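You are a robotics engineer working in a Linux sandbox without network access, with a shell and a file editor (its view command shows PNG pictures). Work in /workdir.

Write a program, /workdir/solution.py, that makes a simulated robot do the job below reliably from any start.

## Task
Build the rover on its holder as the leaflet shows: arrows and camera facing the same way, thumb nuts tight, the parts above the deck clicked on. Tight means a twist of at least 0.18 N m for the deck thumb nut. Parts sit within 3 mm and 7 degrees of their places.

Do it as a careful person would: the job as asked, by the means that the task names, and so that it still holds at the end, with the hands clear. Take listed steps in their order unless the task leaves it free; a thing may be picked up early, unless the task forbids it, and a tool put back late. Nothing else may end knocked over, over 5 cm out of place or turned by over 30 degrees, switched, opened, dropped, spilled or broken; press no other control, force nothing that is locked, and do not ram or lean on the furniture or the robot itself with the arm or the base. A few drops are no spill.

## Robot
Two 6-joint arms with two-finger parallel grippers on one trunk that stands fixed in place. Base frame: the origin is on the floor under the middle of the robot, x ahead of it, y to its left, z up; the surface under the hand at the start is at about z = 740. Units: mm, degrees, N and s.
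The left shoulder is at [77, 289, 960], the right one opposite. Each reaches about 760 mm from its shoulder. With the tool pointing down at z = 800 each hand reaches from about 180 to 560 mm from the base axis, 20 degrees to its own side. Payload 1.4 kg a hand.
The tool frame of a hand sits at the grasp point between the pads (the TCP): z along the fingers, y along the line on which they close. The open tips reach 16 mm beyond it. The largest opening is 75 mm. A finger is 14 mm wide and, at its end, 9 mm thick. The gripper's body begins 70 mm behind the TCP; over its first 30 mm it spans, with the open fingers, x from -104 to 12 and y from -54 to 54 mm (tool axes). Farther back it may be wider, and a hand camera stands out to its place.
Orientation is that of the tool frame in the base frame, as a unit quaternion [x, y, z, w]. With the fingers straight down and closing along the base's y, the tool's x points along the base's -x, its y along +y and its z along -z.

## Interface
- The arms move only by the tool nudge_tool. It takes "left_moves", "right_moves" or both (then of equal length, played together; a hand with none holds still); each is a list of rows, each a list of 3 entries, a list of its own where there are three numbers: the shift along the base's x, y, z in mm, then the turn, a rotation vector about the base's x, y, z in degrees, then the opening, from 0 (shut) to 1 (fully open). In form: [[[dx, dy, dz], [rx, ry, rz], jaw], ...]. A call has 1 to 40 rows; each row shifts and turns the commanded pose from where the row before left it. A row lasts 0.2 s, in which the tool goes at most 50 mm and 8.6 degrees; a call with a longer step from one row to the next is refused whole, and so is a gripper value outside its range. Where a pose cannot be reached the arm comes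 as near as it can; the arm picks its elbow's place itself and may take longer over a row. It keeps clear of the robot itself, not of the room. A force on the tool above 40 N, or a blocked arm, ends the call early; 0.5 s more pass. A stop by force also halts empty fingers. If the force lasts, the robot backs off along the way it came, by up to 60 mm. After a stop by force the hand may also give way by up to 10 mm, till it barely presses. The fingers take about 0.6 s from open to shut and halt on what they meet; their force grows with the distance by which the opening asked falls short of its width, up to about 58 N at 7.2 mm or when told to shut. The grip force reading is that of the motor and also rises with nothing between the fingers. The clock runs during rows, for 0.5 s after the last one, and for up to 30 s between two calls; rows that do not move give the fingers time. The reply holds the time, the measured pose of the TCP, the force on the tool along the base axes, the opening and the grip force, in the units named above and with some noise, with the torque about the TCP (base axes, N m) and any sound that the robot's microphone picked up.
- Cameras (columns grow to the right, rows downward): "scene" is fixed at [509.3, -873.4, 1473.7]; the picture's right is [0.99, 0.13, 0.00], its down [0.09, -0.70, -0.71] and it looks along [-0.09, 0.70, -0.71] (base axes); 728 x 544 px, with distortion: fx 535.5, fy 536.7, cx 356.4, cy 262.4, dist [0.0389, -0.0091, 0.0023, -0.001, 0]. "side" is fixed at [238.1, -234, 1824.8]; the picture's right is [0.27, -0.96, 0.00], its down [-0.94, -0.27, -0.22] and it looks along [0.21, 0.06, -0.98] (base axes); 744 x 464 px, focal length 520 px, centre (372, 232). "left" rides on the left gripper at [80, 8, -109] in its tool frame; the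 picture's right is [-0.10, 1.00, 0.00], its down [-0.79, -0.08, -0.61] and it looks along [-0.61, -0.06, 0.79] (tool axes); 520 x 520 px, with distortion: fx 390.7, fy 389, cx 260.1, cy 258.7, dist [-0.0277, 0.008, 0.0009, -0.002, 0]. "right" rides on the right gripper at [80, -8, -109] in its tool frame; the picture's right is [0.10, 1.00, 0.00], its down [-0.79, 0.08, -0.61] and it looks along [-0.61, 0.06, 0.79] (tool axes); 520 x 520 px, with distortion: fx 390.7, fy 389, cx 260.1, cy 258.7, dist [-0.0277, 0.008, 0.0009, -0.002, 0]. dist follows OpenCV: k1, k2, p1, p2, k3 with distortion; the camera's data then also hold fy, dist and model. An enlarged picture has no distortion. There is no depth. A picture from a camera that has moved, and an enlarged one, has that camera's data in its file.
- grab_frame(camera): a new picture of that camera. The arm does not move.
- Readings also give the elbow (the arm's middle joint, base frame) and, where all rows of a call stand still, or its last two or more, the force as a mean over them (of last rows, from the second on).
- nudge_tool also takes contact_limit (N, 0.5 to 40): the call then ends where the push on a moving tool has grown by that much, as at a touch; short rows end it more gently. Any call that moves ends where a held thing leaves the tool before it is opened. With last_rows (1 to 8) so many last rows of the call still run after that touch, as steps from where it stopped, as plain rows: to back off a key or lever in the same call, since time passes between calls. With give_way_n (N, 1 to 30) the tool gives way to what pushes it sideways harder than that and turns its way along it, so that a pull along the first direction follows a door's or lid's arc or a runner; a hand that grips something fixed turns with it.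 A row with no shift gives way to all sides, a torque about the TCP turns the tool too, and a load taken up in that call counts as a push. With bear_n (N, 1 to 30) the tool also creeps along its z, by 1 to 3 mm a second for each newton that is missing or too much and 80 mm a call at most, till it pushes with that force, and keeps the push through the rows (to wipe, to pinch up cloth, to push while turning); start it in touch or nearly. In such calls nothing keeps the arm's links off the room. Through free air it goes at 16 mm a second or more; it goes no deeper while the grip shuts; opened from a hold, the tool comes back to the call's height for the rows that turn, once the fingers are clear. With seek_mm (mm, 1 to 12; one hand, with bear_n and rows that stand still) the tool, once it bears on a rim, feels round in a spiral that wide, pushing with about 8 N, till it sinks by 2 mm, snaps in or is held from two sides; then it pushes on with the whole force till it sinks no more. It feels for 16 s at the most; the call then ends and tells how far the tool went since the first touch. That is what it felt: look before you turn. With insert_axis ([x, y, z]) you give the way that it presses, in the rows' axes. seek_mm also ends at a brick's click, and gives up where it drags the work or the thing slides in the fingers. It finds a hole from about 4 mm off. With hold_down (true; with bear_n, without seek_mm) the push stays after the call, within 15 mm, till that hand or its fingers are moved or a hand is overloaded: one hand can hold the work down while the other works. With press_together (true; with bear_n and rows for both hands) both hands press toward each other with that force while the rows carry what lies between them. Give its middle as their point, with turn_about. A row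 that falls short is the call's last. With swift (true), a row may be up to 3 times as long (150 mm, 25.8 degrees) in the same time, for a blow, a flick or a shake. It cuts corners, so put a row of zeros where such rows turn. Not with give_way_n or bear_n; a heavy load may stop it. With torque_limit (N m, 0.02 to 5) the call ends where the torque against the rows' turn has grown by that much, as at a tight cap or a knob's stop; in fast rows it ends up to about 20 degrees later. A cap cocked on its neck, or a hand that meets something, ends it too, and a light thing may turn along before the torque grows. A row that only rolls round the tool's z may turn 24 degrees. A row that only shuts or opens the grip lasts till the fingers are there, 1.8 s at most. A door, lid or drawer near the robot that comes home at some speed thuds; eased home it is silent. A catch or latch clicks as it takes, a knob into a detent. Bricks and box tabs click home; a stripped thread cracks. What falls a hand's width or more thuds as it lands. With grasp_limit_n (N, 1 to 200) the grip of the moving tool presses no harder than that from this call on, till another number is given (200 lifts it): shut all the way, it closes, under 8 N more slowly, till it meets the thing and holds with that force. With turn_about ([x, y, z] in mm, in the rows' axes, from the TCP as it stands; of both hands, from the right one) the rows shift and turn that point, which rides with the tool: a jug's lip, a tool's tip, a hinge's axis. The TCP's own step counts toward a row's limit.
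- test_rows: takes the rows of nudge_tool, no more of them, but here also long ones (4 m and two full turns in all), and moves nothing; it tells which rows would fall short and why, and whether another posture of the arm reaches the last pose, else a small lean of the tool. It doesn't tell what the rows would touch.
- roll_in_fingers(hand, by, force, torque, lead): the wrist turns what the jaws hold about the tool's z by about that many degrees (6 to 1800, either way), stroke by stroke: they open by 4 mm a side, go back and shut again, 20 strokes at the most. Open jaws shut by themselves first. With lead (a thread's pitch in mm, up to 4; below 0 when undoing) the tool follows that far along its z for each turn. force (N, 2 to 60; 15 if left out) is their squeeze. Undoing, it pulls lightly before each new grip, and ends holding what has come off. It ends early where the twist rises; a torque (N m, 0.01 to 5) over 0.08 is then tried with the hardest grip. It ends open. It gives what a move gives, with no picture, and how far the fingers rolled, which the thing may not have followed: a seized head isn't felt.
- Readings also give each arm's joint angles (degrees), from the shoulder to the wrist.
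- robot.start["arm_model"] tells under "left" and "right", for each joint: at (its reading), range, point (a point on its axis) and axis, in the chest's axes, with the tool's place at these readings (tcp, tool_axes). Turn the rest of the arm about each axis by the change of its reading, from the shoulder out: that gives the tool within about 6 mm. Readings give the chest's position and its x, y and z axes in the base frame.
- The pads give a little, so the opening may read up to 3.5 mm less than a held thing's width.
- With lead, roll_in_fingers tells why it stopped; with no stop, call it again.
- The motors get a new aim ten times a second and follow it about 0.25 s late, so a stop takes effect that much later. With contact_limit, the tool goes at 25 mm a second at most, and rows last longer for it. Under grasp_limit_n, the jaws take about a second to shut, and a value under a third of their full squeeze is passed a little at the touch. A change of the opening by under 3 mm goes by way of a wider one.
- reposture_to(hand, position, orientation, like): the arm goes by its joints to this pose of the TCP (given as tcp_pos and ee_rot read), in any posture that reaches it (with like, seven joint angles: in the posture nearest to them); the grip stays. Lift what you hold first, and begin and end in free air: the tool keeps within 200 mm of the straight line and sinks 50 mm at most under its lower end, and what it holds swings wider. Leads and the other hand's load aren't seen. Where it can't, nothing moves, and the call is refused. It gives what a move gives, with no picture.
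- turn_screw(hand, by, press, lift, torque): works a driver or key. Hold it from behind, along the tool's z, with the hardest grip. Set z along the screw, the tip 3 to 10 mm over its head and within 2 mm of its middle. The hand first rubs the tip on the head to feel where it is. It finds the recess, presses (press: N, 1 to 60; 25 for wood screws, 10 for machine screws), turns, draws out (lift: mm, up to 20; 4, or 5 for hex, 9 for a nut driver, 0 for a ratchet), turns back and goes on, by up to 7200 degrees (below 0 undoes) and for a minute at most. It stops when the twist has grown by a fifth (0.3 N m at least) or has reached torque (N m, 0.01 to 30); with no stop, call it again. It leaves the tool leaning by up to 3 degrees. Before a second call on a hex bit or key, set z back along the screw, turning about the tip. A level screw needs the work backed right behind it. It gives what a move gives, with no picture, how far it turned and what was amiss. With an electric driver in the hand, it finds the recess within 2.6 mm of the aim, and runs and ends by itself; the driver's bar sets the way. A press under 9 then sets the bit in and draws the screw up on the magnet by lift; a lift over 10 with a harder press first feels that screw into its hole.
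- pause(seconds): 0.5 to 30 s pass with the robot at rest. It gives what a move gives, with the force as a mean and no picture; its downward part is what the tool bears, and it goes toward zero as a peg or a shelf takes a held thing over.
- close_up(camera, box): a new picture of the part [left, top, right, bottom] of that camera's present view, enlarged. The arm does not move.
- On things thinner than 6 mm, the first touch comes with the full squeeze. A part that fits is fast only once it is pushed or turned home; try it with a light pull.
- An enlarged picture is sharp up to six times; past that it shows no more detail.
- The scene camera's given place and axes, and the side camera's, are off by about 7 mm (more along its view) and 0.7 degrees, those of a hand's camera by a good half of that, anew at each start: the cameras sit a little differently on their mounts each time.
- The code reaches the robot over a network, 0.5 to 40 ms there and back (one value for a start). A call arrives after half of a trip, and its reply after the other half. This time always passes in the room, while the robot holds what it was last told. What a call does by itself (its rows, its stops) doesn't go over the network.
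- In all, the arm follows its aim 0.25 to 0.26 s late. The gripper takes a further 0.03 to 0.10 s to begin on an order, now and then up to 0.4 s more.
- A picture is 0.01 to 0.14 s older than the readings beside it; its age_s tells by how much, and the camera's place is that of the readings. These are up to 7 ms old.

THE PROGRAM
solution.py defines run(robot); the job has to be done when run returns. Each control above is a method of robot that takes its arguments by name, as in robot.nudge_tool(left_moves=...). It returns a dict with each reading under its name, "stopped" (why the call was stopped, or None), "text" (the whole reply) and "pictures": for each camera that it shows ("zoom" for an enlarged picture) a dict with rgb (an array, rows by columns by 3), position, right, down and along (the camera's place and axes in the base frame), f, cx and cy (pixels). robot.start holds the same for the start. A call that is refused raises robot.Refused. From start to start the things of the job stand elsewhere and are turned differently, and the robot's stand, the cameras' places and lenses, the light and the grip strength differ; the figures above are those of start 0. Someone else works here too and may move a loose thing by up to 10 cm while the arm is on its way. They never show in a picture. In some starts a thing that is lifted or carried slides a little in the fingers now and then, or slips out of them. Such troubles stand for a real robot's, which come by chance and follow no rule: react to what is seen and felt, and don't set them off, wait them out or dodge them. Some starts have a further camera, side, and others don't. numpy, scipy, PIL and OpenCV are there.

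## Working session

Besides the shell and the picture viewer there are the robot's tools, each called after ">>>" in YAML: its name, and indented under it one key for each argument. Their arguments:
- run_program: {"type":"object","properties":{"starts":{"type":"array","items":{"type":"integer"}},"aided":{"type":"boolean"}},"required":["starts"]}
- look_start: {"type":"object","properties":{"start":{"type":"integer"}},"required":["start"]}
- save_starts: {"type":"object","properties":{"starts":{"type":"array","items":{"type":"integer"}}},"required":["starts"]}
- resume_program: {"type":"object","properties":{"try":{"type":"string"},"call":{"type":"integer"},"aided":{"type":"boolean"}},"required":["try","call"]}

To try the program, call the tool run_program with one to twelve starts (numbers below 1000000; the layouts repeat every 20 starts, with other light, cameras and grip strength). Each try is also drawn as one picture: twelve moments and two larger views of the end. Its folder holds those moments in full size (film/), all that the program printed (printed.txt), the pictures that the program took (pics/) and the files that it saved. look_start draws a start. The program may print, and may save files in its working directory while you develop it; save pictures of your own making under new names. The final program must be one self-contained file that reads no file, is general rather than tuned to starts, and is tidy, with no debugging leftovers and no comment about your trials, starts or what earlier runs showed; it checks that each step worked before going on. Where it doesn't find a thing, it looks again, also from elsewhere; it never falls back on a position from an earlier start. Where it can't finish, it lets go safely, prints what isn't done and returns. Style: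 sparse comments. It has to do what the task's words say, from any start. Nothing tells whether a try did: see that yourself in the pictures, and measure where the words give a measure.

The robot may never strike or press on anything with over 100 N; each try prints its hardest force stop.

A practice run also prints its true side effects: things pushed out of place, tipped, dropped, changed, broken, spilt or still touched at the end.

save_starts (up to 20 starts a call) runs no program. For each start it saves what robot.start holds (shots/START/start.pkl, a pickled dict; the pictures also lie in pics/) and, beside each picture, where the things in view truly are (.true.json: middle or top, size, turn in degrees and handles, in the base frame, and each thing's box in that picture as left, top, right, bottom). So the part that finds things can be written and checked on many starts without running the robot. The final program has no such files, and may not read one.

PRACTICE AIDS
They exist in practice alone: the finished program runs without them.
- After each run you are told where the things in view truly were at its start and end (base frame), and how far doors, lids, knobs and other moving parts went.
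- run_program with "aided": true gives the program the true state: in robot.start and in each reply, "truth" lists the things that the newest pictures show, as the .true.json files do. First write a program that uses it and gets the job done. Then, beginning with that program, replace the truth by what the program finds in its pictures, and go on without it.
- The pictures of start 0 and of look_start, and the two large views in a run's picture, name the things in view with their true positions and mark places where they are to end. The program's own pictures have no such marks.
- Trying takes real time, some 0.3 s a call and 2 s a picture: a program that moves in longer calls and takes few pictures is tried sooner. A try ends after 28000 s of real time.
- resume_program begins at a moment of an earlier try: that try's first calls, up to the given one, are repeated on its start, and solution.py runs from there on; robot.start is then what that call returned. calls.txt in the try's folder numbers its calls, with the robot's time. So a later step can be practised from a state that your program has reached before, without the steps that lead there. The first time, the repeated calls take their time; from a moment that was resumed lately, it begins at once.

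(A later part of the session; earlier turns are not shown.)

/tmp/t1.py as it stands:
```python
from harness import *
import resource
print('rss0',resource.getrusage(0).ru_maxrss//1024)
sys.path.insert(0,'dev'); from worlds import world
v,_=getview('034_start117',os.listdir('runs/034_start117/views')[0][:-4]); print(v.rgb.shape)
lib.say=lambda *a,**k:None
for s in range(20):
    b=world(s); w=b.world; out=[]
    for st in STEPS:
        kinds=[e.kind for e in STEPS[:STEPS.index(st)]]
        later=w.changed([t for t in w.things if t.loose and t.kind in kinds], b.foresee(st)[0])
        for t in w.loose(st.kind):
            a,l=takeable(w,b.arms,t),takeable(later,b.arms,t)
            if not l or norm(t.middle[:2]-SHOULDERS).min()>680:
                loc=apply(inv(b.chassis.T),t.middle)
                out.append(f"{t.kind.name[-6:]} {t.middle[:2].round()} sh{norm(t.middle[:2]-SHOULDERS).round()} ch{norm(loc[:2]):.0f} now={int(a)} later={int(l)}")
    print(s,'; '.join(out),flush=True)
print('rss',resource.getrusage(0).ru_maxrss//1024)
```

View /workdir/v/a.png

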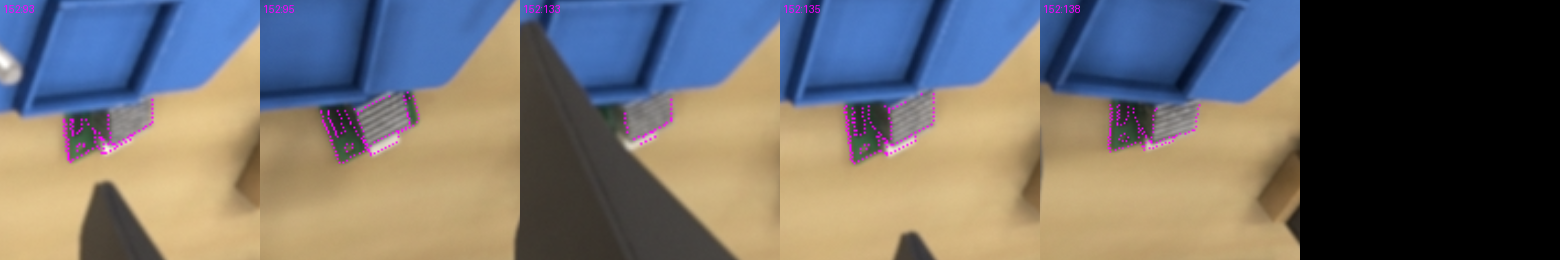

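```bash
cd /workdir; ls; wc -l src/*; cat dev/t1.py; cat tools/build.sh
```

```text
__pycache__
dev
lib.py
pics
py
resume.txt
runs
shots
solution.py
src
start0
tools
v
    89 src/10_base.py
   137 src/20_shape.py
   148 src/25_parts.py
   257 src/30_fit.py
   168 src/35_table.py
   307 src/40_arm.py
   164 src/45_world.py
   413 src/50_plan.py
    55 src/55_steps.py
   145 src/60_survey.py
    71 src/65_seek.py
   196 src/70_skills.py
   216 src/75_fit_in.py
   175 src/80_main.py
  2541 total
from harness import *
b=load('runs/037_start143/ck940.pkl'); w=b.world; th=w.loose(BUTTON)[0]; st=STEPS[5]; th.T=shifted(th.T,5*unit([660,-260,0]))
s=Site(w,th,th.T,way_out(w,th)); arm=b.arms[1]; e=s.effort(arm); print(th.T[2,:], arm.errors.values[:12])
for k in np.argsort(e.min(0)+s.grasps.costs)[:12]:
    tw=np.argmin(e[:,k]); t=s.tools[tw,k]
    if np.isfinite(e[tw,k]): print(k,round(e[tw,k],2),round(s.grasps.costs[k],2),angle(t[:3,2],-UP).round(1),t[2,3].round(1),arm.rough_joints(t)[2].round(),s.room(arm,t,30)[0], (apply(t,BODY.points)[:,2].min()-TABLE).round(1))
from dv import mont
ims=[];lab=[]
for run,ck,kind,rng,P in (('037_start152',59,BOARD,(60,144),(575,-81)),('037_start146',59,NUT,(60,81),(345,-146))):
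    b=load(f'runs/{run}/ck{ck}.pkl'); w=b.world; print([(d[0].round(),d[1]) for d in w.doubts if norm(d[0]-P)<60])
    w.open_table=CELL*distance_transform_edt((w.open_table>0)|(norm(GRID-b.chassis.T[:2,3])<175)); k=0
    for n in sorted(int(f[:-4]) for f in os.listdir(f'runs/{run}/views')):
        if rng[0]<=n<=rng[1]:
            v,_=getview(run,n); X=np.r_[P,748.]
            if not v.inside(v.project(X),20) or v.hidden(X[None],[(b.chassis.shape,b.chassis.T)])[0] : continue
            sp=[s for s in Map([v],w.parts(),TABLE+12).spots(w.open_table>12) if norm(s[0]-P)<50]
            f=search(v,kind,np.array(P,float),25,w.bodies(X,110),False)
            print(run[-3:],n,int(norm(v.T[:3,3]-X)),[(s[0].round(),s[1],round(s[2][kind.colour],2)) for s in sp],f.T[:3,3].round(),round(f.found,2),round(f.match,2),round(f.seen,2))
            if k<8:
                k+=1; im=v.rgb.copy()
                for p in edge_points(v,kind.shape,f.T,200,w.bodies(X,110))[1]: im[int(p[1]),int(p[0])]=(255,0,255)
                c=v.project(X); h=55*v.scale(X); M=np.array([[130/h,0,130-130/h*c[0]],[0,130/h,130-130/h*c[1]]]); ims.append(cv2.warpAffine(im,M,(260,260))); lab.append(f'{run[-3:]}:{n}')
mont(ims,'v/a.png',6,labels=lab)
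#!/bin/bash
cd /workdir; cat src/*.py > lib.py
```

```bash
cd /workdir; cat src/10_base.py src/20_shape.py src/25_parts.py
```

```text
"""Builds the rover: finds the parts by fitting their shapes to camera pictures, then fits them in the leaflet's order."""
import copy
import functools
import itertools
import re

import cv2
import numpy as np
from scipy.ndimage import distance_transform_edt
from scipy.optimize import least_squares
from scipy.spatial import ConvexHull, cKDTree
from scipy.spatial.transform import Rotation

TABLE = 740.0
UP = np.array([0.0, 0.0, 1.0])
DEG = np.pi / 180


# ---------------------------------------------------------------- poses

def spin(axis, degrees):
    """Rotation matrices about a coordinate axis, for one angle or an array of them."""
    a = np.asarray(degrees, float) * DEG
    i, j = (axis + 1) % 3, (axis + 2) % 3
    R = np.zeros(a.shape + (3, 3))
    R[..., axis, axis] = 1
    R[..., i, i] = R[..., j, j] = np.cos(a)
    R[..., j, i] = np.sin(a)
    R[..., i, j] = -np.sin(a)
    return R


def pose(p=(0, 0, 0), R=np.eye(3)):
    p, R = np.asarray(p, float), np.asarray(R, float)
    T = np.zeros(np.broadcast_shapes(p.shape[:-1], R.shape[:-2]) + (4, 4))
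    T[..., :3, :3], T[..., :3, 3], T[..., 3, 3] = R, p, 1
    return T


def flat(x, y, z, yaw=0.0):
    return pose((x, y, z), spin(2, yaw))


def inv(T):
    R = np.swapaxes(T[..., :3, :3], -1, -2)
    return pose(-(R @ T[..., :3, 3:])[..., 0], R)


def apply(T, X):
    return np.asarray(X, float) @ np.swapaxes(T[..., :3, :3], -1, -2) + (T[:3, 3] if T.ndim == 2 else T[..., None, :3, 3])


def shifted(T, d):
    T = T.copy()
    T[..., :3, 3] += d
    return T


def twist_pose(v):
    """Pose from a shift in mm and a rotation vector in degrees."""
    v = np.asarray(v, float)
    return pose(v[..., :3], Rotation.from_rotvec(v[..., 3:] * DEG).as_matrix())


def pose_twist(T):
    return np.concatenate([T[..., :3, 3], Rotation.from_matrix(T[..., :3, :3]).as_rotvec() / DEG], -1)


def yaw_of(T):
    return np.arctan2(T[1, 0] - T[0, 1], T[0, 0] + T[1, 1]) / DEG


def angle(a, b):
    return np.arccos(np.clip(np.sum(unit(a) * unit(b), -1), -1, 1)) / DEG


def norm(v):
    return np.linalg.norm(v, axis=-1)


def unit(v):
    v = np.asarray(v, float)
    return v / np.maximum(norm(v), 1e-9)[..., None]


def wrap(a, period=360.0):
    return (a + period / 2) % period - period / 2


# ---------------------------------------------------------------- shapes

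COLOURS = ['wood', 'black', 'grey', 'white', 'steel', 'green', 'blue', 'red', 'yellow', 'beech', 'any']


class Solid:
    """A convex piece of one colour. Its edges are 'all' used, only the 'outline', that of its 'walls', or 'none'."""

    def __init__(self, points, colour, edges='all'):
        hull = ConvexHull(np.asarray(points, float))
        self.points, self.colour, self.kind = hull.points[hull.vertices], colour, edges
        self.planes = np.unique(hull.equations.round(5), axis=0)
        self.faces = np.concatenate([hull.points[hull.simplices], hull.equations[:, None, :3]], 1)
        face, side = np.nonzero(hull.neighbors > np.arange(len(hull.simplices))[:, None])
        a, b = hull.equations[face, :3], hull.equations[hull.neighbors[face, side], :3]
        ends = [hull.points[hull.simplices[face, (side + k) % 3]] for k in (1, 2)]
        bend = angle(a, b)
        level = np.maximum(np.abs(a[:, 2]), np.abs(b[:, 2])) > 0.9999
        keep = (bend > 0.3) & (edges != 'none') & ~(level & (edges == 'walls'))
        self.edges = np.stack(ends + [a, b], 1)[keep]
        self.sharp = (bend[keep] > 40) & (edges == 'all')

    def moved(self, T):
        return Solid(apply(T, self.points), self.colour, self.kind)


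class Mark:
    """A closed line on a flat face: the rim of a hole or of a printed patch."""

    def __init__(self, points, colour, normal=UP):
        self.points, self.colour, self.normal = np.asarray(points, float), colour, np.asarray(normal, float)
        n = np.tile(self.normal, (len(self.points), 1))
        self.edges = np.stack([self.points, np.roll(self.points, -1, 0), n, n], 1)
        self.sharp = np.ones(len(n), bool)

    def moved(self, T):
        return Mark(apply(T, self.points), self.colour, T[:3, :3] @ self.normal)


def ring(r, z, at=(0, 0), n=32):
    a = np.arange(n) * 2 * np.pi / n
    r = r / np.sqrt(np.cos(np.pi / n))
    return np.c_[at[0] + r * np.cos(a), at[1] + r * np.sin(a), np.full(n, float(z))]


def square(hx, hy, z, at=(0, 0)):
    return np.array([[at[0] + i * hx, at[1] + j * hy, z] for i, j in ((1, 1), (-1, 1), (-1, -1), (1, -1))], float)


def lathe(profile, colour, at=(0, 0), edges='all', n=32):
    return Solid(np.vstack([ring(r, z, at, n) for r, z in profile]), colour, edges)


def block(hx, hy, z0, z1, colour, at=(0, 0), round_=0.0, edges='all'):
    corners = np.vstack([square(hx - round_, hy - round_, z, at) for z in (z0 + round_, z1 - round_)])
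    if round_:
        signs = np.sign(corners - corners.mean(0))
        steps = unit([s for s in itertools.product((0, 1), repeat=3) if any(s)])
        corners = (corners[:, None] + 1.04 * round_ * signs[:, None] * steps).reshape(-1, 3)
        corners = np.clip(corners, [at[0] - hx, at[1] - hy, z0], [at[0] + hx, at[1] + hy, z1])
    return Solid(corners, colour, 'outline' if round_ and edges == 'all' else edges)


class Shape:
    """Solids and marks that move as one body."""

    def __init__(self, pieces):
        self.pieces = pieces
        self.solids = [p for p in pieces if isinstance(p, Solid)]
        self.edges = np.concatenate([p.edges for p in pieces])
        self.sharp = np.concatenate([p.sharp for p in pieces])
        owner = np.concatenate([np.full(len(p.edges), i) for i, p in enumerate(pieces)])
        self.middles = np.array([p.points.mean(0) for p in pieces])[owner]
        self.colours = np.array([COLOURS.index(p.colour) for p in pieces])[owner]
        self.points = np.vstack([s.points for s in self.solids])
        self.centre = (self.points.min(0) + self.points.max(0)) / 2
        self.radius = norm(self.points - self.centre).max()
        self.balls = np.array([[*s.points.mean(0), norm(s.points - s.points.mean(0)).max()] for s in self.solids])

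    @functools.lru_cache(maxsize=None)
    def skin(self, spacing):
        """Points spread over the surface, with their normals and colours."""
        faces = np.concatenate([s.faces for s in self.solids])
        colours = np.concatenate([np.full(len(s.faces), COLOURS.index(s.colour)) for s in self.solids])
        sides = faces[:, 1:3] - faces[:, :1]
        area = np.cumsum(norm(np.cross(sides[:, 0], sides[:, 1]))) / 2
        k = np.searchsorted(area, np.arange(0, area[-1], spacing ** 2))
        u = np.arange(len(k))[:, None] * [0.7548777, 0.5698403] % 1
        u = np.where(u.sum(1, keepdims=True) > 1, 1 - u, u)
        X, normals, colours = faces[k, 0] + np.einsum('ij,ijk->ik', u, sides[k]), faces[k, 3], colours[k]
        for mark in self.pieces:
            if isinstance(mark, Mark):
                sense = np.cross(mark.edges[:, 1] - mark.points, X[:, None] - mark.points) @ mark.normal
                on = (np.abs((X - mark.points[0]) @ mark.normal) < 0.2) & (np.abs(np.sign(sense).sum(1)) == len(mark.points))
                colours[on] = COLOURS.index(mark.colour)
        bare = self.gap(X + 0.3 * normals) > 0
        return X[bare], normals[bare], colours[bare]

    @functools.lru_cache(maxsize=None)
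    def cloud(self, spacing):
        """Corners and surface points, for keeping clear of."""
        X, normals, _ = self.skin(spacing)
        X = np.vstack([self.points, X[normals[:, 2] > -0.9] if self.radius > 80 else X])
        return X[np.unique(np.floor(X / (0.6 * spacing)), axis=0, return_index=True)[1]]

    def hides(self, eye, X, grow=-0.15):
        """Which of the points X lie behind or inside the body, seen from eye."""
        rays, to = X - eye, self.balls[:, :3] - eye
        near = np.sum(to * to, 1)[:, None] - (to @ unit(rays).T) ** 2 < (self.balls[:, 3:] + max(grow, 0)) ** 2
        out = np.zeros(len(X), bool)
        for k in np.nonzero(near.any(1))[0]:
            planes, which = self.solids[k].planes, np.nonzero(near[k] & ~out)[0]
            room = grow - planes[:, :3] @ eye - planes[:, 3]
            rate = (planes[:, :3] / (room[:, None] + 1e-9)) @ rays[which].T
            enter = rate[room < 0].min(0, initial=np.inf)
            out[which] = (enter > 1) & (enter > rate[room >= 0].max(0, initial=0))
        return out

    def gap(self, X):
        """Roughly how far the points X are from the body; below zero inside it."""
        return np.min([(X @ s.planes[:, :3].T + s.planes[:, 3]).max(-1) for s in self.solids], 0)


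class Field:
    """The distance to a shape, looked up on a grid; it levels off at the margin."""

    def __init__(self, shape, cell, margin):
        self.low, self.cell = shape.points.min(0) - margin, cell
        axes = [np.arange(low, high + margin, cell) for low, high in zip(self.low, shape.points.max(0))]
        outside = np.array([shape.gap(layer) > cell / 4 for layer in np.stack(np.meshgrid(*axes, indexing='ij'), -1)])
        self.values = np.minimum(cell * distance_transform_edt(outside), margin - cell).astype(np.float32)

    def __call__(self, X):
        index = (X * np.float32(1 / self.cell) + np.float32(0.5 - self.low / self.cell)).astype(np.int32)
        return self.values.take(np.ravel_multi_index(np.moveaxis(index, -1, 0), self.values.shape, mode='clip'))


# ---------------------------------------------------------------- the kit

X_AXIS, Y_AXIS = np.eye(3)[:2]
Z_TO_Y = pose(R=spin(0, -90))
PLATE = 4.0
CHASSIS_TOP = TABLE + 30
STUDS = [spin(2, way)[:, 0] * 87 for way in (270, 30, 150)]
STUD_TOP = 53.3
DECK_TOP = 44.0
MAST_PEG, BUTTON_PEG = (0, -4), (49.7, -22.3)
PINS = [(i * 22, 52 + j * 14) for i in (-1, 1) for j in (-1, 1)]


def plate(colour, arrow, thickness):
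    """The six-sided plate of chassis and deck, its top at z = 0, its arrow pointing along -y."""
    rim = []
    for k in range(6):
        sides = spin(2, [90 + 60 * k, 150 + 60 * k])[:, :2, 0]
        corner = np.linalg.solve(sides, np.roll([95, 103], k) - 6.2)
        rim += list(corner + 6.2 * spin(2, np.linspace(90, 150, 4) + 60 * k)[:, :2, 0])
    return [Solid([[x, y, z] for x, y in rim for z in (0, -thickness)], colour),
            Mark([[-11, -arrow, 0.1], [11, -arrow, 0.1], [0, -arrow - 20, 0.1]], 'yellow')]


def pocket(T, hx, hy, height):
    walls = []
    for k, (a, b) in enumerate([(hx, hy), (hy, hx)] * 2):
        section = ((b, 0), (b + 2.65, 0), (b + 2.65, height), (b + 1.4, height), (b, height - 2.1))
        wall = Solid([[x, y, z] for x in (-a - 2.65, a + 2.65) for y, z in section], 'blue')
        walls.append(wall.moved(T @ flat(0, 0, 0, 90 * k)))
    return walls


def peg(half, z0, z1, colour, at=(0, 0)):
    return Solid(np.vstack([square(half, half, z0, at), square(half, half, z1 - 2.4, at),
                            square(half - 1.2, half - 1.2, z1, at)]), colour)


def drive_pieces():
    def axle(y):
        return pose((-11, y, 12.45)) @ Z_TO_Y

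    roller = lathe([(2.9, -8.5), (4.5, -3), (4.5, 3), (2.9, 8.5)], 'black', edges='outline', n=10)
    roller = roller.moved(pose((23.15, 0, 0), spin(0, 90)))
    spoke = block(4.7, 2.7, -2.9, 2.9, 'white', (20.7, 0), edges='outline')
    pieces = [block(22.4, 17.4, 0, 24.7, 'black', round_=1.5),
              lathe([(3.7, 17.4), (3.7, 27.8)], 'yellow', edges='walls', n=12).moved(axle(0)),
              lathe([(18.45, 27.8), (18.45, 46.9)], 'white', n=24).moved(axle(0))]
    for k in range(12):
        row = axle(32.9 if k % 2 else 42.9) @ flat(0, 0, 0, 30 * k)
        pieces += [roller.moved(row), spoke.moved(row @ flat(0, 0, 0, 30))]
    return pieces


def finger(side, gap):
    levels = ((15.4, -7.3, 2.75, 0.2, 2.5), (-11.2, -28.4, 7.6, 0.7, 4), (-58.5, -78, 27.1, 5.3, 10))
    cuts = [[[x, side * (gap / 2 + y), z] for x, y in ((6.8, 0), (6.8, front), (back, inner), (back, outer))]
            for z, back, front, inner, outer in levels]
    return [Solid(cuts[k] + cuts[k + 1], 'black', 'walls') for k in (0, 1)]


@functools.lru_cache(maxsize=None)
def hand_shape(gap):
    """What a hand's camera sees of that hand."""
    return Shape(finger(-1, gap) + finger(1, gap) + [block(58, max(54, gap / 2 + 27), -100, -55, 'black', (-46, 0), edges='none')])


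FINGER = Shape([Solid([[x, y, z] for z, back, thickness in ((16, -7, 9), (-58.5, -78, 27)) for x in (back, 7) for y in (0, thickness)],
                      'black')])
BODY = Shape([block(58, 54, -100, -58, 'black', (-46, 0)), lathe([(38, -100), (38, -205)], 'black', (-44, 0), n=8),
              block(40, 14, -116, -100, 'black', (25, 0)),
              block(11, 19, -22, 3, 'black').moved(pose((80, 0, -109), spin(1, -37.6)))])


class Kind:
    """A sort of thing: its shape, its ways down at rest (the easiest to right first), and turns that leave it same or alike."""

    def __init__(self, name, pieces, downs=(-UP,), period=360, alike=0, two_ended=False):
        self.name, self.shape, self.period, self.alike = name, Shape(pieces), period, alike
        self.colour = pieces[0].colour
        self.downs = unit(downs)
        self.twins = pose(R=spin(2, np.arange(0, 360, period or 15)))
        if two_ended:
            self.twins = np.vstack([self.twins, self.twins @ pose(2 * self.shape.centre, spin(0, 180))])

    def posture(self, T):
        """The number of the way down that is nearest to a pose."""
        return int(np.argmax(((T @ self.twins)[:, 2, :3] @ -self.downs.T).max(0)))

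    def resting(self, down, x=0.0, y=0.0, yaw=0.0):
        """Its pose with its middle over a place on the table."""
        lean = np.cross(down, -UP)
        axis = unit(lean) if norm(lean) > 1e-6 else X_AXIS
        R = spin(2, yaw) @ Rotation.from_rotvec(axis * angle(down, -UP) * DEG).as_matrix()
        middle = R @ self.shape.centre
        return pose((x - middle[0], y - middle[1], TABLE - (self.shape.points @ R[2]).min()), R)


CHASSIS = Kind('chassis', plate('blue', 48, 5) + pocket(flat(0, -3.9, 0), 34, 17, 8) +
               [wall for k in range(3) for wall in pocket(flat(0, 0, 0, 120 * k) @ flat(0, 72.2, 0), 23.2, 18.3, 7.6)] +
               [lathe([(3, 0), (3, STUD_TOP - 3), (2.2, STUD_TOP)], 'steel', at[:2], n=16) for at in STUDS] +
               [Mark(ring(3.5, 0, (x, 30)), 'any') for x in (-52.5, 52.5)], alike=60)
DECK = Kind('deck', plate('white', 40, PLATE) + [Mark(ring(3.5, 0, at[:2]), 'any') for at in STUDS] +
            [peg(8, 0, 23, 'white', MAST_PEG), peg(4.5, 0, 10, 'white', BUTTON_PEG)] +
            [lathe([(3.55, 0), (3.55, 4)], 'yellow', at, n=16) for at in PINS] +
            [lathe([(1.6, 4), (1.6, 9.5), (0.9, 11)], 'yellow', at, n=12) for at in PINS], alike=60)
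BATTERY = Kind('battery', [block(33, 16, 0, 24, 'green', round_=2.4), Mark(square(25.3, 11.2, 24.05), 'white')],
               (-UP, Y_AXIS, X_AXIS, UP), 180)
DRIVE = Kind('wheel drive', drive_pieces(),
             ((0, -0.33, -0.94), -Y_AXIS, (0.99, 0.1, 0), (-0.94, -0.33, 0), (0, -0.33, 0.94), Y_AXIS))
SPACER = Kind('spacer', [lathe([(8, 0), (8, 40)], 'yellow'), Mark(ring(3.55, 40), 'any'), Mark(ring(3.55, 0), 'any', -UP)],
              (-UP, X_AXIS), 0, two_ended=True)
NUT = Kind('thumb nut', [lathe([(13.6, 3.1), (13.6, 13.65), (12.85, 14.4)], 'black', edges='outline'),
                         lathe([(8, 0), (8, 3.1)], 'black', edges='none', n=12),
                         Mark(ring(4.75, 14.45), 'yellow'), Mark(ring(3.05, 14.45), 'any')], (-UP, X_AXIS, UP), 0)
BUTTON = Kind('stop button', [lathe([(14.6, 0), (14.6, 15.9)], 'yellow'),
                              lathe([(15.3, 20.3), (15.3, 26.1), (12.9, 28.3), (6.1, 30.1), (1, 30.5)], 'red', edges='outline')],
              (-UP, X_AXIS, UP), 0)
BOARD = Kind('driver board', [block(28, 20, 0, 1.4, 'green'), block(9.7, 10, 1.4, 17.9, 'steel')] +
             [block(4, 7, 1.4, 7.7, 'white', (x, 0)) for x in (-22.1, 22.1)] +
             [block(11.3, 2, 1.4, 2.7, 'black', (0, y)) for y in (-15.5, 15.5)] +
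             [Mark(ring(2.07, 1.4, (x, y - 52), 16), 'any') for x, y in PINS],
             (-UP, (0, 0.86, 0.52), UP), 180)
MAST = Kind('mast', [block(17, 17, 0, 30, 'grey', round_=2.9), block(8, 8, 28, 86.2, 'grey', round_=1.3),
                     peg(4.5, 86.2, 95.2, 'grey')], (-UP, X_AXIS, (0.98, 0, 0.19)), 90)
CAMERA = Kind('camera', [block(12.6, 12.6, 0, 16.8, 'black', round_=2), block(17, 8, 16.8, 46, 'black', (0, 2.4), 2),
                         lathe([(7, -13.5), (7, -5.6)], 'black', n=20).moved(pose((0, 0, 31.6)) @ Z_TO_Y)],
              (-UP, X_AXIS, -X_AXIS, -Y_AXIS, (0, 1, 0.07), UP), alike=180)
REST = Kind('wheel rest', [block(115, 20, 0, 20, 'wood')], period=180)
KIT = {BATTERY: 1, DRIVE: 3, SPACER: 3, NUT: 3, BUTTON: 1, BOARD: 1, MAST: 1, CAMERA: 1}
WEIGHTS = {BATTERY: 1.0, DRIVE: 0.9, DECK: 1.2, MAST: 0.4, CAMERA: 0.3}

# Where each part can be pinched: the point, the axis along which the fingers close, the width, and a cost.
PINCHES = {
    BATTERY: [((0, 0, 18), Y_AXIS, 32, 0), ((0, 0, 12), Y_AXIS, 32, 0.1), ((0, 0, 18), X_AXIS, 66, 1.5),
              ((0, 0, 12), UP, 24, 0.2)],
    DRIVE: [((0, 7, 17.5), X_AXIS, 44.8, 0), ((0, -3, 17.5), X_AXIS, 44.8, 0.3), ((-11, 14.8, 17.5), Y_AXIS, 64.5, 0.7),
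            ((-11, 37.9, 14), X_AXIS, 55, 1.0), ((4, 5, 12.35), UP, 24.7, 0.2)],
    SPACER: [((0, 0, 29), Y_AXIS, 16, 0), ((0, 0, 20), Y_AXIS, 16, 0.15), ((0, 0, 35), Y_AXIS, 16, 0.5)],
    DECK: [((*MAST_PEG, 11.5), X_AXIS, 16, 0), ((*MAST_PEG, 11.5), Y_AXIS, 16, 0)],
    NUT: [((0, 0, 10.5), Y_AXIS, 27.5, 0), ((0, 0, 4.5), Y_AXIS, 27.5, 0.6)],
    BUTTON: [((0, 0, 11), Y_AXIS, 29.6, 0), ((0, 0, 16), Y_AXIS, 29.6, 0.4), ((0, 0, 25), Y_AXIS, 30, 1.2)],
    BOARD: [((0, 0, 12.5), Y_AXIS, 20, 0), ((0, 0, 15), Y_AXIS, 20, 0.3), ((0, 0, 14), X_AXIS, 19.4, 0.4)],
    MAST: [((0, 0, 66), Y_AXIS, 16, 0), ((0, 0, 50), Y_AXIS, 16, 0.1), ((0, 0, 20), Y_AXIS, 34, 0.3)],
    CAMERA: [((0, 2.4, 30), X_AXIS, 34, 0), ((0, -1.5, 31.6), Y_AXIS, 23.9, 0.5)],
}
```

```bash
cd /workdir; cat src/30_fit.py src/35_table.py
```

```text
# ---------------------------------------------------------------- fitting shapes to pictures

def ramp(x, low, high):
    return np.clip((x - low) / (high - low), 0, 1)


def hues(rgb):
    """Red against green, green against blue, and brightness, all as logarithms."""
    t = np.log(cv2.GaussianBlur(rgb.astype(np.float32), (0, 0), 0.8) + 8)
    return np.stack([t[..., 0] - t[..., 1], t[..., 1] - t[..., 2], t[..., 1]], -1)


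def wood_hue(pictures):
    """The table's hues as one camera shows them."""
    h = np.vstack([hues(p['rgb'])[::4, ::4].reshape(-1, 3) for p in pictures])
    h = h[(h[:, 0] > 0.03) & (h[:, 0] < 0.3) & (h[:, 1] > 0.15) & (h[:, 1] < 0.5) & (h[:, 2] > 4.6)]
    return np.median(h, 0) if len(h) > 200 else np.array([0.13, 0.28, 5.2])


class View:
    """An undistorted picture, the camera's pose, its wood hues, and the (shape, pose) pairs that hide things in it."""

    def __init__(self, picture, T, wood, blockers=()):
        self.rgb, self.T, self.wood, self.blockers = picture['rgb'], T, wood, list(blockers)
        self.f = np.array([picture['f'], picture.get('fy', picture['f'])], float)
        self.c = np.array([picture['cx'], picture['cy']]) - 0.5
        self.size = np.array(self.rgb.shape[1::-1])

    def project(self, X):
        C = apply(inv(self.T), X)
        return C[..., :2] / np.maximum(C[..., 2:], 1.0) * self.f + self.c

    def rays(self, uv):
        d = (np.asarray(uv, float) - self.c) / self.f
        return np.concatenate([d, np.ones(d.shape[:-1] + (1,))], -1) @ self.T[:3, :3].T

    def at_height(self, uv, z):
        d = self.rays(uv)
        return self.T[:3, 3] + d * ((z - self.T[2, 3]) / np.minimum(d[..., 2:], -1e-3))

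    def scale(self, X):
        return self.f[0] / max(apply(inv(self.T), X)[2], 1.0)

    def inside(self, uv, margin=0):
        return np.all((uv >= margin) & (uv <= self.size - 1 - margin), -1)

    def hidden(self, X, blockers=(), grow=1.0):
        out = np.zeros(len(X), bool)
        for shape, T in self.blockers + list(blockers):
            back = inv(T)
            out |= shape.hides(apply(back, self.T[:3, 3]), apply(back, X), grow)
        return out

    def cover(self, items, grow=0):
        """The pixels that the (shape, pose) pairs take up."""
        mask = np.zeros(self.rgb.shape[:2], np.uint8)
        for shape, T in items:
            for solid in shape.solids:
                X = apply(T, solid.points)
                X = X[apply(inv(self.T), X)[:, 2] > 5]
                if len(X) > 2:
                    corners = self.project(X).clip(-9999, 9999).round().astype(np.int32)
                    cv2.fillConvexPoly(mask, cv2.convexHull(corners), 1)
        return cv2.dilate(mask, np.ones((2 * grow + 1,) * 2, np.uint8)) > 0

    @functools.lru_cache(maxsize=5)
    def shares(self):
        """How far each pixel could be each of the colours, from 0 to 1."""
        a, b, light = np.moveaxis(hues(self.rgb) - self.wood.astype(np.float32), -1, 0)
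        woody = (np.abs(a) < 0.07) & (np.abs(b) < 0.06) & (light > -0.6)
        light = light - (np.percentile(light[woody], 65) - 0.04 if woody.mean() > 0.08 else 0)
        green, blue, red = ramp(-a, 0.2, 0.32) * ramp(b, -0.25, -0.1), ramp(-b, 0.42, 0.55), ramp(a, 0.25, 0.45)
        yellow = ramp(b - 2 * a.clip(max=0), 0.15, 0.25) * ramp(b, -0.08, 0) * ramp(a, -0.25, -0.18) * (1 - red)
        plain = np.clip(1 - green - blue - red - yellow, 0, 1)
        dark, pale = ramp(-light, 0.6, 0.9), ramp(-b, 0.07, 0.15)
        wood = plain * (1 - pale) * (1 - dark)
        return np.array([
            wood, plain * np.maximum(dark, pale * ramp(-light, 0.15, 0.45)),
            plain * pale * ramp(light, -1.2, -0.9) * ramp(-light, -0.2, 0.05), plain * pale * ramp(light, -1.05, -0.65),
            plain - wood, green, blue, red, yellow, wood * ramp(b + a, 0.1, 0.16), np.ones_like(a)], np.float32)

    @functools.lru_cache(maxsize=6)
    def tones(self, blur):
        """The picture in a space where steps of hue count more than steps of shade."""
        t = np.log(cv2.GaussianBlur(self.rgb.astype(np.float32), (0, 0), blur) + 40)
        return t @ np.array([[0.4, 1.1, -0.8], [0.4, -1.1, -0.8], [0.2, 0, 1.6]], np.float32)

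    @functools.lru_cache(maxsize=3)
    def contrast(self, blur):
        """Edge strength from 0 to 1 in eight directions, widened by about blur pixels."""
        fine = max(0.8, blur / 3)
        t = self.tones(fine)
        gx, gy = (cv2.Sobel(t, cv2.CV_32F, *d, scale=fine / 3) for d in ((1, 0), (0, 1)))
        xx, xy, yy = (cv2.transform(product, np.ones((1, 3))) for product in (gx * gx, gx * gy, gy * gy))
        maps = []
        for c, s in spin(2, np.arange(8) * 22.5)[:, :2, 0].tolist():
            along = xx * (c * c) + xy * (2 * c * s) + yy * (s * s)
            share = along / (xx + yy + 1e-6)
            m = along / (along + 0.02) * share * share * share
            m = cv2.dilate(m, cv2.getStructuringElement(cv2.MORPH_ELLIPSE, (int(blur) | 1,) * 2))
            maps.append(cv2.GaussianBlur(m, (0, 0), blur / 2))
        return np.array(maps)


def look_up(image, uv):
    maps = uv.reshape(-1, 2).astype(np.float32)
    pad = -len(maps) % 256
    maps = np.vstack([maps, np.zeros((pad, 2), np.float32)]).reshape(-1, 256, 2)
    out = cv2.remap(image, maps, None, cv2.INTER_LINEAR, borderMode=cv2.BORDER_REPLICATE)
    return out.reshape((-1,) + image.shape[2:])[:uv.size // 2].reshape(uv.shape[:-1] + image.shape[2:])


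def pick_pixels(view, maps, which, uv):
    u, v = (np.clip(uv[..., i].round().astype(int), 0, view.size[i] - 1) for i in (0, 1))
    return maps[which, v, u]


def edge_points(view, shape, T, count=300, blockers=(), margin=3):
    """Points on the visible edges: place in the shape, pixel, outward normal in the picture, colour."""
    eye = apply(inv(T), view.T[:3, 3])
    E = shape.edges
    front = np.einsum('ij,ikj->ik', eye - E[:, 0], E[:, 2:]) > 0
    use = np.nonzero((front[:, 0] != front[:, 1]) | (front.all(1) & shape.sharp))[0]
    ends = view.project(apply(T, E[use, :2].reshape(-1, 3))).reshape(-1, 2, 2)
    lengths = norm(np.diff(ends.clip(-100, view.size + 100), axis=1)[:, 0]) + 1e-6
    total = np.cumsum(lengths)
    s = np.arange(0.5, total[-1], max(2.0, total[-1] / (2 * count))) if len(use) else np.zeros(0)
    k = np.searchsorted(total, s)
    X = E[use[k], 1] + (E[use[k], 0] - E[use[k], 1]) * ((total[k] - s) / lengths[k])[:, None]
    uv = view.project(apply(T, X))
    keep = np.nonzero(view.inside(uv, margin))[0]
    keep = keep[~view.hidden(apply(T, X[keep]), blockers)]
    keep = keep[~shape.hides(eye, X[keep])]
    k, X, uv = k[keep], X[keep], uv[keep]
    normal = unit((ends[k, 1] - ends[k, 0])[:, ::-1] * [1, -1])
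    outward = np.sum(normal * (uv - view.project(apply(T, shape.middles[use[k]]))), 1)
    return X, uv, normal * np.where(outward < 0, -1, 1)[:, None], shape.colours[use[k]]


def face_points(view, shape, T, fineness=10):
    """Points on the faces turned to the camera: place in the world, colour, and the area in mm2 that each shows."""
    spacing = shape.radius / fineness
    X, normals, colours = shape.skin(spacing)
    eye = apply(inv(T), view.T[:3, 3])
    facing = np.sum(normals * unit(eye - X), 1)
    keep = np.nonzero((facing > 0.05) & (colours != COLOURS.index('any')))[0]
    keep = keep[~shape.hides(eye, X[keep])]
    return apply(T, X[keep]), colours[keep], facing[keep] * spacing ** 2


def find_edges(view, uv, normal, colours, reach):
    """The offset along each normal to the likeliest edge within reach, and how clear that edge is."""
    step = max(0.5, reach / 12)
    blur = 0.8 if step < 1.2 else 1.6
    s = np.arange(-int((reach + 2) / step), int((reach + 2) / step) + 1) * step
    line = uv[:, None] + s[:, None] * normal[:, None]
    side = normal[:, None, ::-1] * [1, -1]
    tones = view.tones(blur)
    g = norm(sum(look_up(tones, line + k * side + normal[:, None] * blur) -
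                 look_up(tones, line + k * side - normal[:, None] * blur) for k in (-2, 0, 2)) / 3)
    peak = np.zeros_like(g, bool)
    peak[:, 1:-1] = (g[:, 1:-1] >= g[:, :-2]) & (g[:, 1:-1] > g[:, 2:])
    within = pick_pixels(view, view.shares(), colours[:, None], line - 2 * normal[:, None])
    clear = g * g / (g * g + 0.012) * peak * view.inside(line, 1) * (0.3 + 0.7 * within)
    best = np.argmax(clear * np.sqrt(g) * np.exp(-(s / reach) ** 2), 1).clip(1, len(s) - 2)
    a, b, c = (g[np.arange(len(g)), best + k] for k in (-1, 0, 1))
    fine = np.clip((a - c) / np.minimum(2 * (a - 2 * b + c), -1e-6), -0.5, 0.5)
    return s[best] + fine * step, clear[np.arange(len(g)), best]


def pixel_slopes(view, T, X, normal):
    """How the points move along their normals as the pose twists (in its own axes)."""
    M = inv(view.T) @ T
    C = apply(M, X)
    n = normal * view.f
    d = (np.c_[n, -np.sum(n * C[:, :2], 1) / C[:, 2]] / C[:, 2:]) @ M[:3, :3]
    return np.c_[d, np.cross(X, d) * DEG]


def information(T, shift, turn, axes=np.eye(3), about=(0, 0, 0)):
    """Prior on a twist of T, from the spreads of its shift (of the point about) and its turn along the given axes."""
    R = axes.T @ T[:3, :3]
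    A = np.block([[R, R @ np.cross(np.asarray(about, float), np.eye(3)) * DEG], [np.zeros((3, 3)), R]])
    A = A / np.r_[np.broadcast_to(shift, 3), np.broadcast_to(turn, 3)][:, None]
    return A.T @ A


class Fit:
    """A fitted pose, the picture's information on it, and the shares of its edges found, colours matched, faces seen."""

    def __init__(self, view, shape, T, blockers=(), info=np.zeros((6, 6)), found=0.0):
        self.T, self.info, self.found = T, info, found
        X, colours, area = face_points(view, shape, T)
        uv = view.project(X)
        shown = area * (view.inside(uv) & ~view.hidden(X, blockers))
        self.area = shown.sum()
        self.seen = self.area / max(area.sum(), 1)
        self.match = shown @ pick_pixels(view, view.shares(), colours, uv) / max(self.area, 1)
        self.wooden = shown @ pick_pixels(view, view.shares(), 0, uv) / max(self.area, 1)
        self.score = self.found * self.match


def refine(view, shape, T, prior, centre=None, blockers=(), reaches=(8, 5, 4, 3, 2.5), count=300):
    """Pull the shape's edges onto those in the view; prior is the information on a twist away from centre."""
    centre = T if centre is None else centre
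    for reach in reaches:
        X, uv, normal, colours = edge_points(view, shape, T, count, blockers)
        if len(X) < 8:
            return Fit(view, shape, T, blockers)
        offset, clear = find_edges(view, uv, normal, colours, reach)
        J = pixel_slopes(view, T, X, normal)
        away, step = pose_twist(inv(centre) @ T), np.zeros(6)
        for width in np.array([1, 0.6, 0.4, 0.3]) * reach + 0.3:
            w = clear * min(1, 40 / len(X)) / (1 + ((offset - J @ step) / width) ** 2) ** 2 / (0.4 + 0.08 * reach) ** 2
            info = J.T @ (J * w[:, None])
            step = np.linalg.solve(info + prior, J.T @ (w * offset) - prior @ away)
        T = T @ twist_pose(step)
    near = np.abs(offset - J @ step) < np.clip(0.4 * view.scale(T[:3, 3]), 1.0, 2.0)
    return Fit(view, shape, T, blockers, info, np.mean(np.minimum(2 * clear, 1) * near))


def slide(view, shape, poses, span, taken=(), level=True):
    """Shift each pose by up to span mm to where colours and edges suit best; gives the poses, the best first."""
    scale = view.scale(apply(poses[0], shape.centre))
    step = int(np.clip(max(span * scale / 16, shape.radius * scale / 50), 1, 8))
    n = max(1, int(span * scale / step))
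    g = np.arange(-n, n + 1) * step
    blank = view.cover(view.blockers + list(taken))[::step, ::step]

    def windows(maps, unknown):
        maps = np.pad(np.where(blank, np.float32(unknown), maps[:, ::step, ::step]),
                      [(0, 0)] + [(2 * n + 1, 2 * n + 1)] * 2, constant_values=unknown)
        return np.lib.stride_tricks.sliding_window_view(maps, (2 * n + 1,) * 2, (1, 2))

    def gather(maps, which, uv, weights):
        u, v = np.clip(np.round(uv / step).astype(int) + n + 1, 0, np.array(maps.shape[2:0:-1]) - 1).T
        return np.einsum('i,ijk->jk', (weights / weights.sum()).astype(np.float32), maps[which, v, u])

    shares, edges = windows(view.shares(), 0.45), windows(view.contrast(min(2 * step, 8)), 0.1)
    bare = View(dict(rgb=view.rgb, f=view.f[0], fy=view.f[1], cx=view.c[0] + 0.5, cy=view.c[1] + 0.5), view.T, view.wood)
    results = []
    for T in poses:
        X, colours, area = face_points(view, shape, T, 7)
        _, uv, normal, _ = edge_points(bare, shape, T, 100, margin=-span * scale)
        if len(uv) < 8 or not len(X):
            continue
        which = np.round(np.arctan2(normal[:, 1], normal[:, 0]) * 8 / np.pi).astype(int) % 8
        score = gather(edges, which, uv, np.ones(len(uv))) + gather(shares, colours, view.project(X), area)
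        score *= 1 - 0.03 * (g[:, None] ** 2 + g ** 2) / (span * scale) ** 2
        j, i = np.unravel_index(np.argmax(score), score.shape)
        middle = apply(T, shape.centre)
        across = view.T[:3, :3] @ [g[i], g[j], 0] / view.scale(middle)
        moved = view.at_height(view.project(middle + across), middle[2]) - middle if level else across
        results.append((score[j, i], shifted(T, moved)))
    return [T for _, T in sorted(results, key=lambda r: -r[0])] or list(poses)


# ---------------------------------------------------------------- what lies on the table

CELL = 3.0
GRID = np.stack(np.meshgrid(np.arange(120, 900, CELL), np.arange(-880, 620, CELL), indexing='ij'), -1)
SHOULDERS = np.array([[60, 300], [60, -300]])
IN_REACH = norm(GRID[:, :, None] - SHOULDERS).min(-1) < 800


def disc(radius):
    return cv2.getStructuringElement(cv2.MORPH_ELLIPSE, (2 * int(radius / CELL) + 1,) * 2)


def regions(mask, least):
    """The connected parts of a map that cover at least so many mm2, the largest first."""
    _, labels, stats, _ = cv2.connectedComponentsWithStats(mask.astype(np.uint8))
    return [labels == k for k in np.argsort(-stats[:, 4]) if k and stats[k, 4] * CELL ** 2 >= least]


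def on_map(layer, xy):
    index = np.clip(np.round((np.asarray(xy)[..., :2] - GRID[0, 0]) / CELL), 0, np.array(layer.shape) - 1).astype(int)
    return layer[index[..., 0], index[..., 1]]


class Map:
    """The colours that the views show on a level plane, leaving out what the known (shape, pose) pairs cover."""

    def __init__(self, views, known=(), z=TABLE):
        X = np.concatenate([GRID, np.full(GRID.shape[:2] + (1,), z)], -1)
        self.count = np.zeros(GRID.shape[:2], np.float32)
        total = np.zeros((len(COLOURS),) + GRID.shape[:2], np.float32)
        self.bare = np.zeros(GRID.shape[:2], bool)
        for view in views:
            uv = view.project(X)
            use = view.inside(uv, 2) & (norm(X - view.T[:3, 3]) < 2.2 * (view.T[2, 3] - z))
            u, v = uv[use].round().astype(int).T
            shown = ~(view.cover(view.blockers, 8) | view.cover(known, int(4 * view.f[0] / (view.T[2, 3] - z))))[v, u]
            use[use] = shown
            shares = view.shares()[:, v[shown], u[shown]]
            total[:, use] += shares
            self.count[use] += 1
            self.bare[use] |= shares[0] > 0.6
        self.share = dict(zip(COLOURS, total / np.maximum(self.count, 1)))
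        wood = cv2.morphologyEx(self.bare.astype(np.uint8), cv2.MORPH_OPEN, disc(12))
        self.table = np.zeros_like(wood)
        if wood.any():
            cv2.fillConvexPoly(self.table, cv2.convexHull(cv2.findNonZero(wood)), 1)
        self.table = self.table > 0
        self.covered = (self.count > 0) & ~self.bare & (cv2.erode(self.table.astype(np.uint8), disc(6)) > 0)

    def plates(self, colour):
        """The likeliest middles of a plate of this colour, the best first."""
        share = np.where(self.count > 0, 2 * self.share[colour] * self.table - 1, 0).astype(np.float32)
        inner, outer = (cv2.filter2D(share, -1, disc(r).astype(np.float32)) for r in (95, 135))
        score = (inner - 0.8 * (outer - inner).clip(0)) / disc(95).sum() * IN_REACH
        places = []
        while score.max() > 0.05 and len(places) < 3:
            places.append(GRID[np.unravel_index(np.argmax(score), score.shape)])
            score[norm(GRID - places[-1]) < 120] = 0
        return places

    def fixtures(self):
        """The large things that aren't parts, such as the leaflet."""
        whole = cv2.morphologyEx(self.covered.astype(np.uint8), cv2.MORPH_CLOSE, disc(6))
        core = cv2.morphologyEx(whole, cv2.MORPH_OPEN, disc(42))
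        return (cv2.morphologyEx(whole, cv2.MORPH_OPEN, disc(9)) & cv2.dilate(core, disc(30))) > 0

    def gaps(self):
        """The unexplained strips that are longer than any part, such as the gap between two tables."""
        strips = np.zeros_like(self.covered)
        for patch in regions(cv2.morphologyEx(self.covered.astype(np.uint8), cv2.MORPH_CLOSE, disc(9)), 1500):
            breadth, length = np.sqrt(12 * np.linalg.eigvalsh(np.cov(GRID[patch].T)))
            strips |= patch & (length > 130) & (breadth < 0.3 * length)
        return strips

    def spots(self, within):
        """The middles of the small unexplained patches, each with its area and the colours seen there."""
        odd = (self.count > 0) & (self.share['wood'] + self.share['blue'] < 0.55) & within & IN_REACH
        odd = odd.astype(np.uint8)
        odd = cv2.morphologyEx(cv2.morphologyEx(odd, cv2.MORPH_CLOSE, disc(3)), cv2.MORPH_OPEN, disc(3))
        return [(GRID[patch].mean(0), patch.sum() * CELL ** 2, {c: self.share[c][patch].mean() for c in COLOURS})
                for patch in regions(odd, 110)]


def best_views(views, point, radius, taken=()):
    """The views that show the surroundings of a point, the clearest first."""
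    X = point + np.vstack([ring(radius, 0, n=8), ring(radius / 2, radius / 2, n=4)])
    marks = [np.mean(v.inside(v.project(X), 3) & ~v.hidden(X, taken, 3)) for v in views]
    worth = [m ** 4 / norm(v.T[:3, 3] - point) for m, v in zip(marks, views)]
    return [views[k] for k in np.argsort(worth)[::-1] if marks[k] > 0.4]


def clearance(kind, T):
    return apply(T, kind.shape.points)[:, 2].min() - TABLE


def lying(kind, T):
    """What is known of a thing's pose from its lying on the table."""
    loose = kind is DRIVE or T[2, 2] < 0.99 or kind is not CHASSIS and clearance(kind, T) > 12
    return information(T, (8, 8, 6 if loose else 1.2), (10, 10, 12) if loose else (1, 1, 12), about=kind.shape.centre)


def postures(kind, place, fallen, floor):
    """Lists of poses in which a thing may lie at a place, the likeliest list first."""
    def turned(down, lift=0.0):
        period = kind.period if abs(down[2]) == 1 else 360
        yaws = np.arange(0, period or 1, 6 if kind.shape.radius > 80 else 15)
        return [shifted(kind.resting(unit(down), *place[:2], yaw), (floor - TABLE + lift) * UP) for yaw in yaws]

    yield turned(kind.downs[0], CHASSIS_TOP - 5 - TABLE if kind is CHASSIS else 0)
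    if kind is DRIVE:
        yield [T for x in (-0.5, 0, 0.5) for y in (-0.65, -0.3, 0.05) for T in turned([x, y, -1.01], 3)]
    if fallen:
        yield from map(turned, kind.downs[1:])


def search(view, kind, place, span, taken=(), fallen=False, floor=TABLE):
    """The best Fit of a thing of this kind that lies within span mm of a place."""
    best = None
    for poses in postures(kind, place, fallen, floor):
        fits = [settle(view, kind, T, taken) for T in slide(view, kind.shape, poses, span, taken)[:2 + len(poses) // 70]]
        fit = max(fits, key=lambda fit: fit.score)
        if best is None or fit.score > best.score + (0.1 if fit.T[2, 2] < 0.6 < best.T[2, 2] else 0):
            best = fit
        if kind is DRIVE and (best.score < 0.2 or best.score > 0.72) and not fallen:
            break
    return right_way_round(view, kind, best, taken)


def right_way_round(view, kind, fit, taken):
    """The best of the Fits that a thing which looks much alike from several sides allows."""
    turns = range(kind.alike, 360, kind.alike) if kind.alike else ()
    fit = max([fit] + [settle(view, kind, fit.T @ flat(0, 0, 0, yaw), taken) for yaw in turns], key=lambda f: f.score)
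    return settle(view, kind, by_arrow(view, kind, fit.T), taken) if kind in (CHASSIS, DECK) else fit


def by_arrow(view, kind, T):
    """A plate's pose, turned by sixths until its arrow is where the view shows yellow."""
    corners = kind.shape.pieces[1].points
    poses = T @ pose(R=spin(2, np.arange(0, 360, 60)))
    uv = view.project(apply(poses, (corners + 2 * corners.mean(0)) / 3).reshape(-1, 3))
    yellow = (pick_pixels(view, view.shares(), COLOURS.index('yellow'), uv) * view.inside(uv)).reshape(6, -1).mean(1)
    return poses[np.argmax(yellow)] if yellow.max() > yellow[0] + 0.5 else T


def grounded(kind, T):
    """The pose moved onto the table, unless it seems to lie on something else."""
    drop = clearance(kind, T)
    return T if drop > (0 if kind is DRIVE else 9) else shifted(T, -drop * UP)


def settle(view, kind, T, taken=()):
    first = np.clip(0.12 * kind.shape.radius * view.scale(T[:3, 3]), 5, 16)
    return refine(view, kind.shape, T, lying(kind, T), blockers=taken, reaches=np.geomspace(first, 2.5, 6))


def gain(fit):
    return fit.area * (2 * fit.match - 1) * fit.found


def convincing(fit):
    return fit.found > 0.55 and fit.match > 0.66 and fit.seen > 0.45


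def confirming(fit):
    """Less will do for a thing that is already known to be there."""
    return fit.found > 0.5 and fit.match > (0.48 if fit.found > 0.6 else 0.6) and fit.seen > (0.12 if fit.found > 0.68 else 0.35)
```

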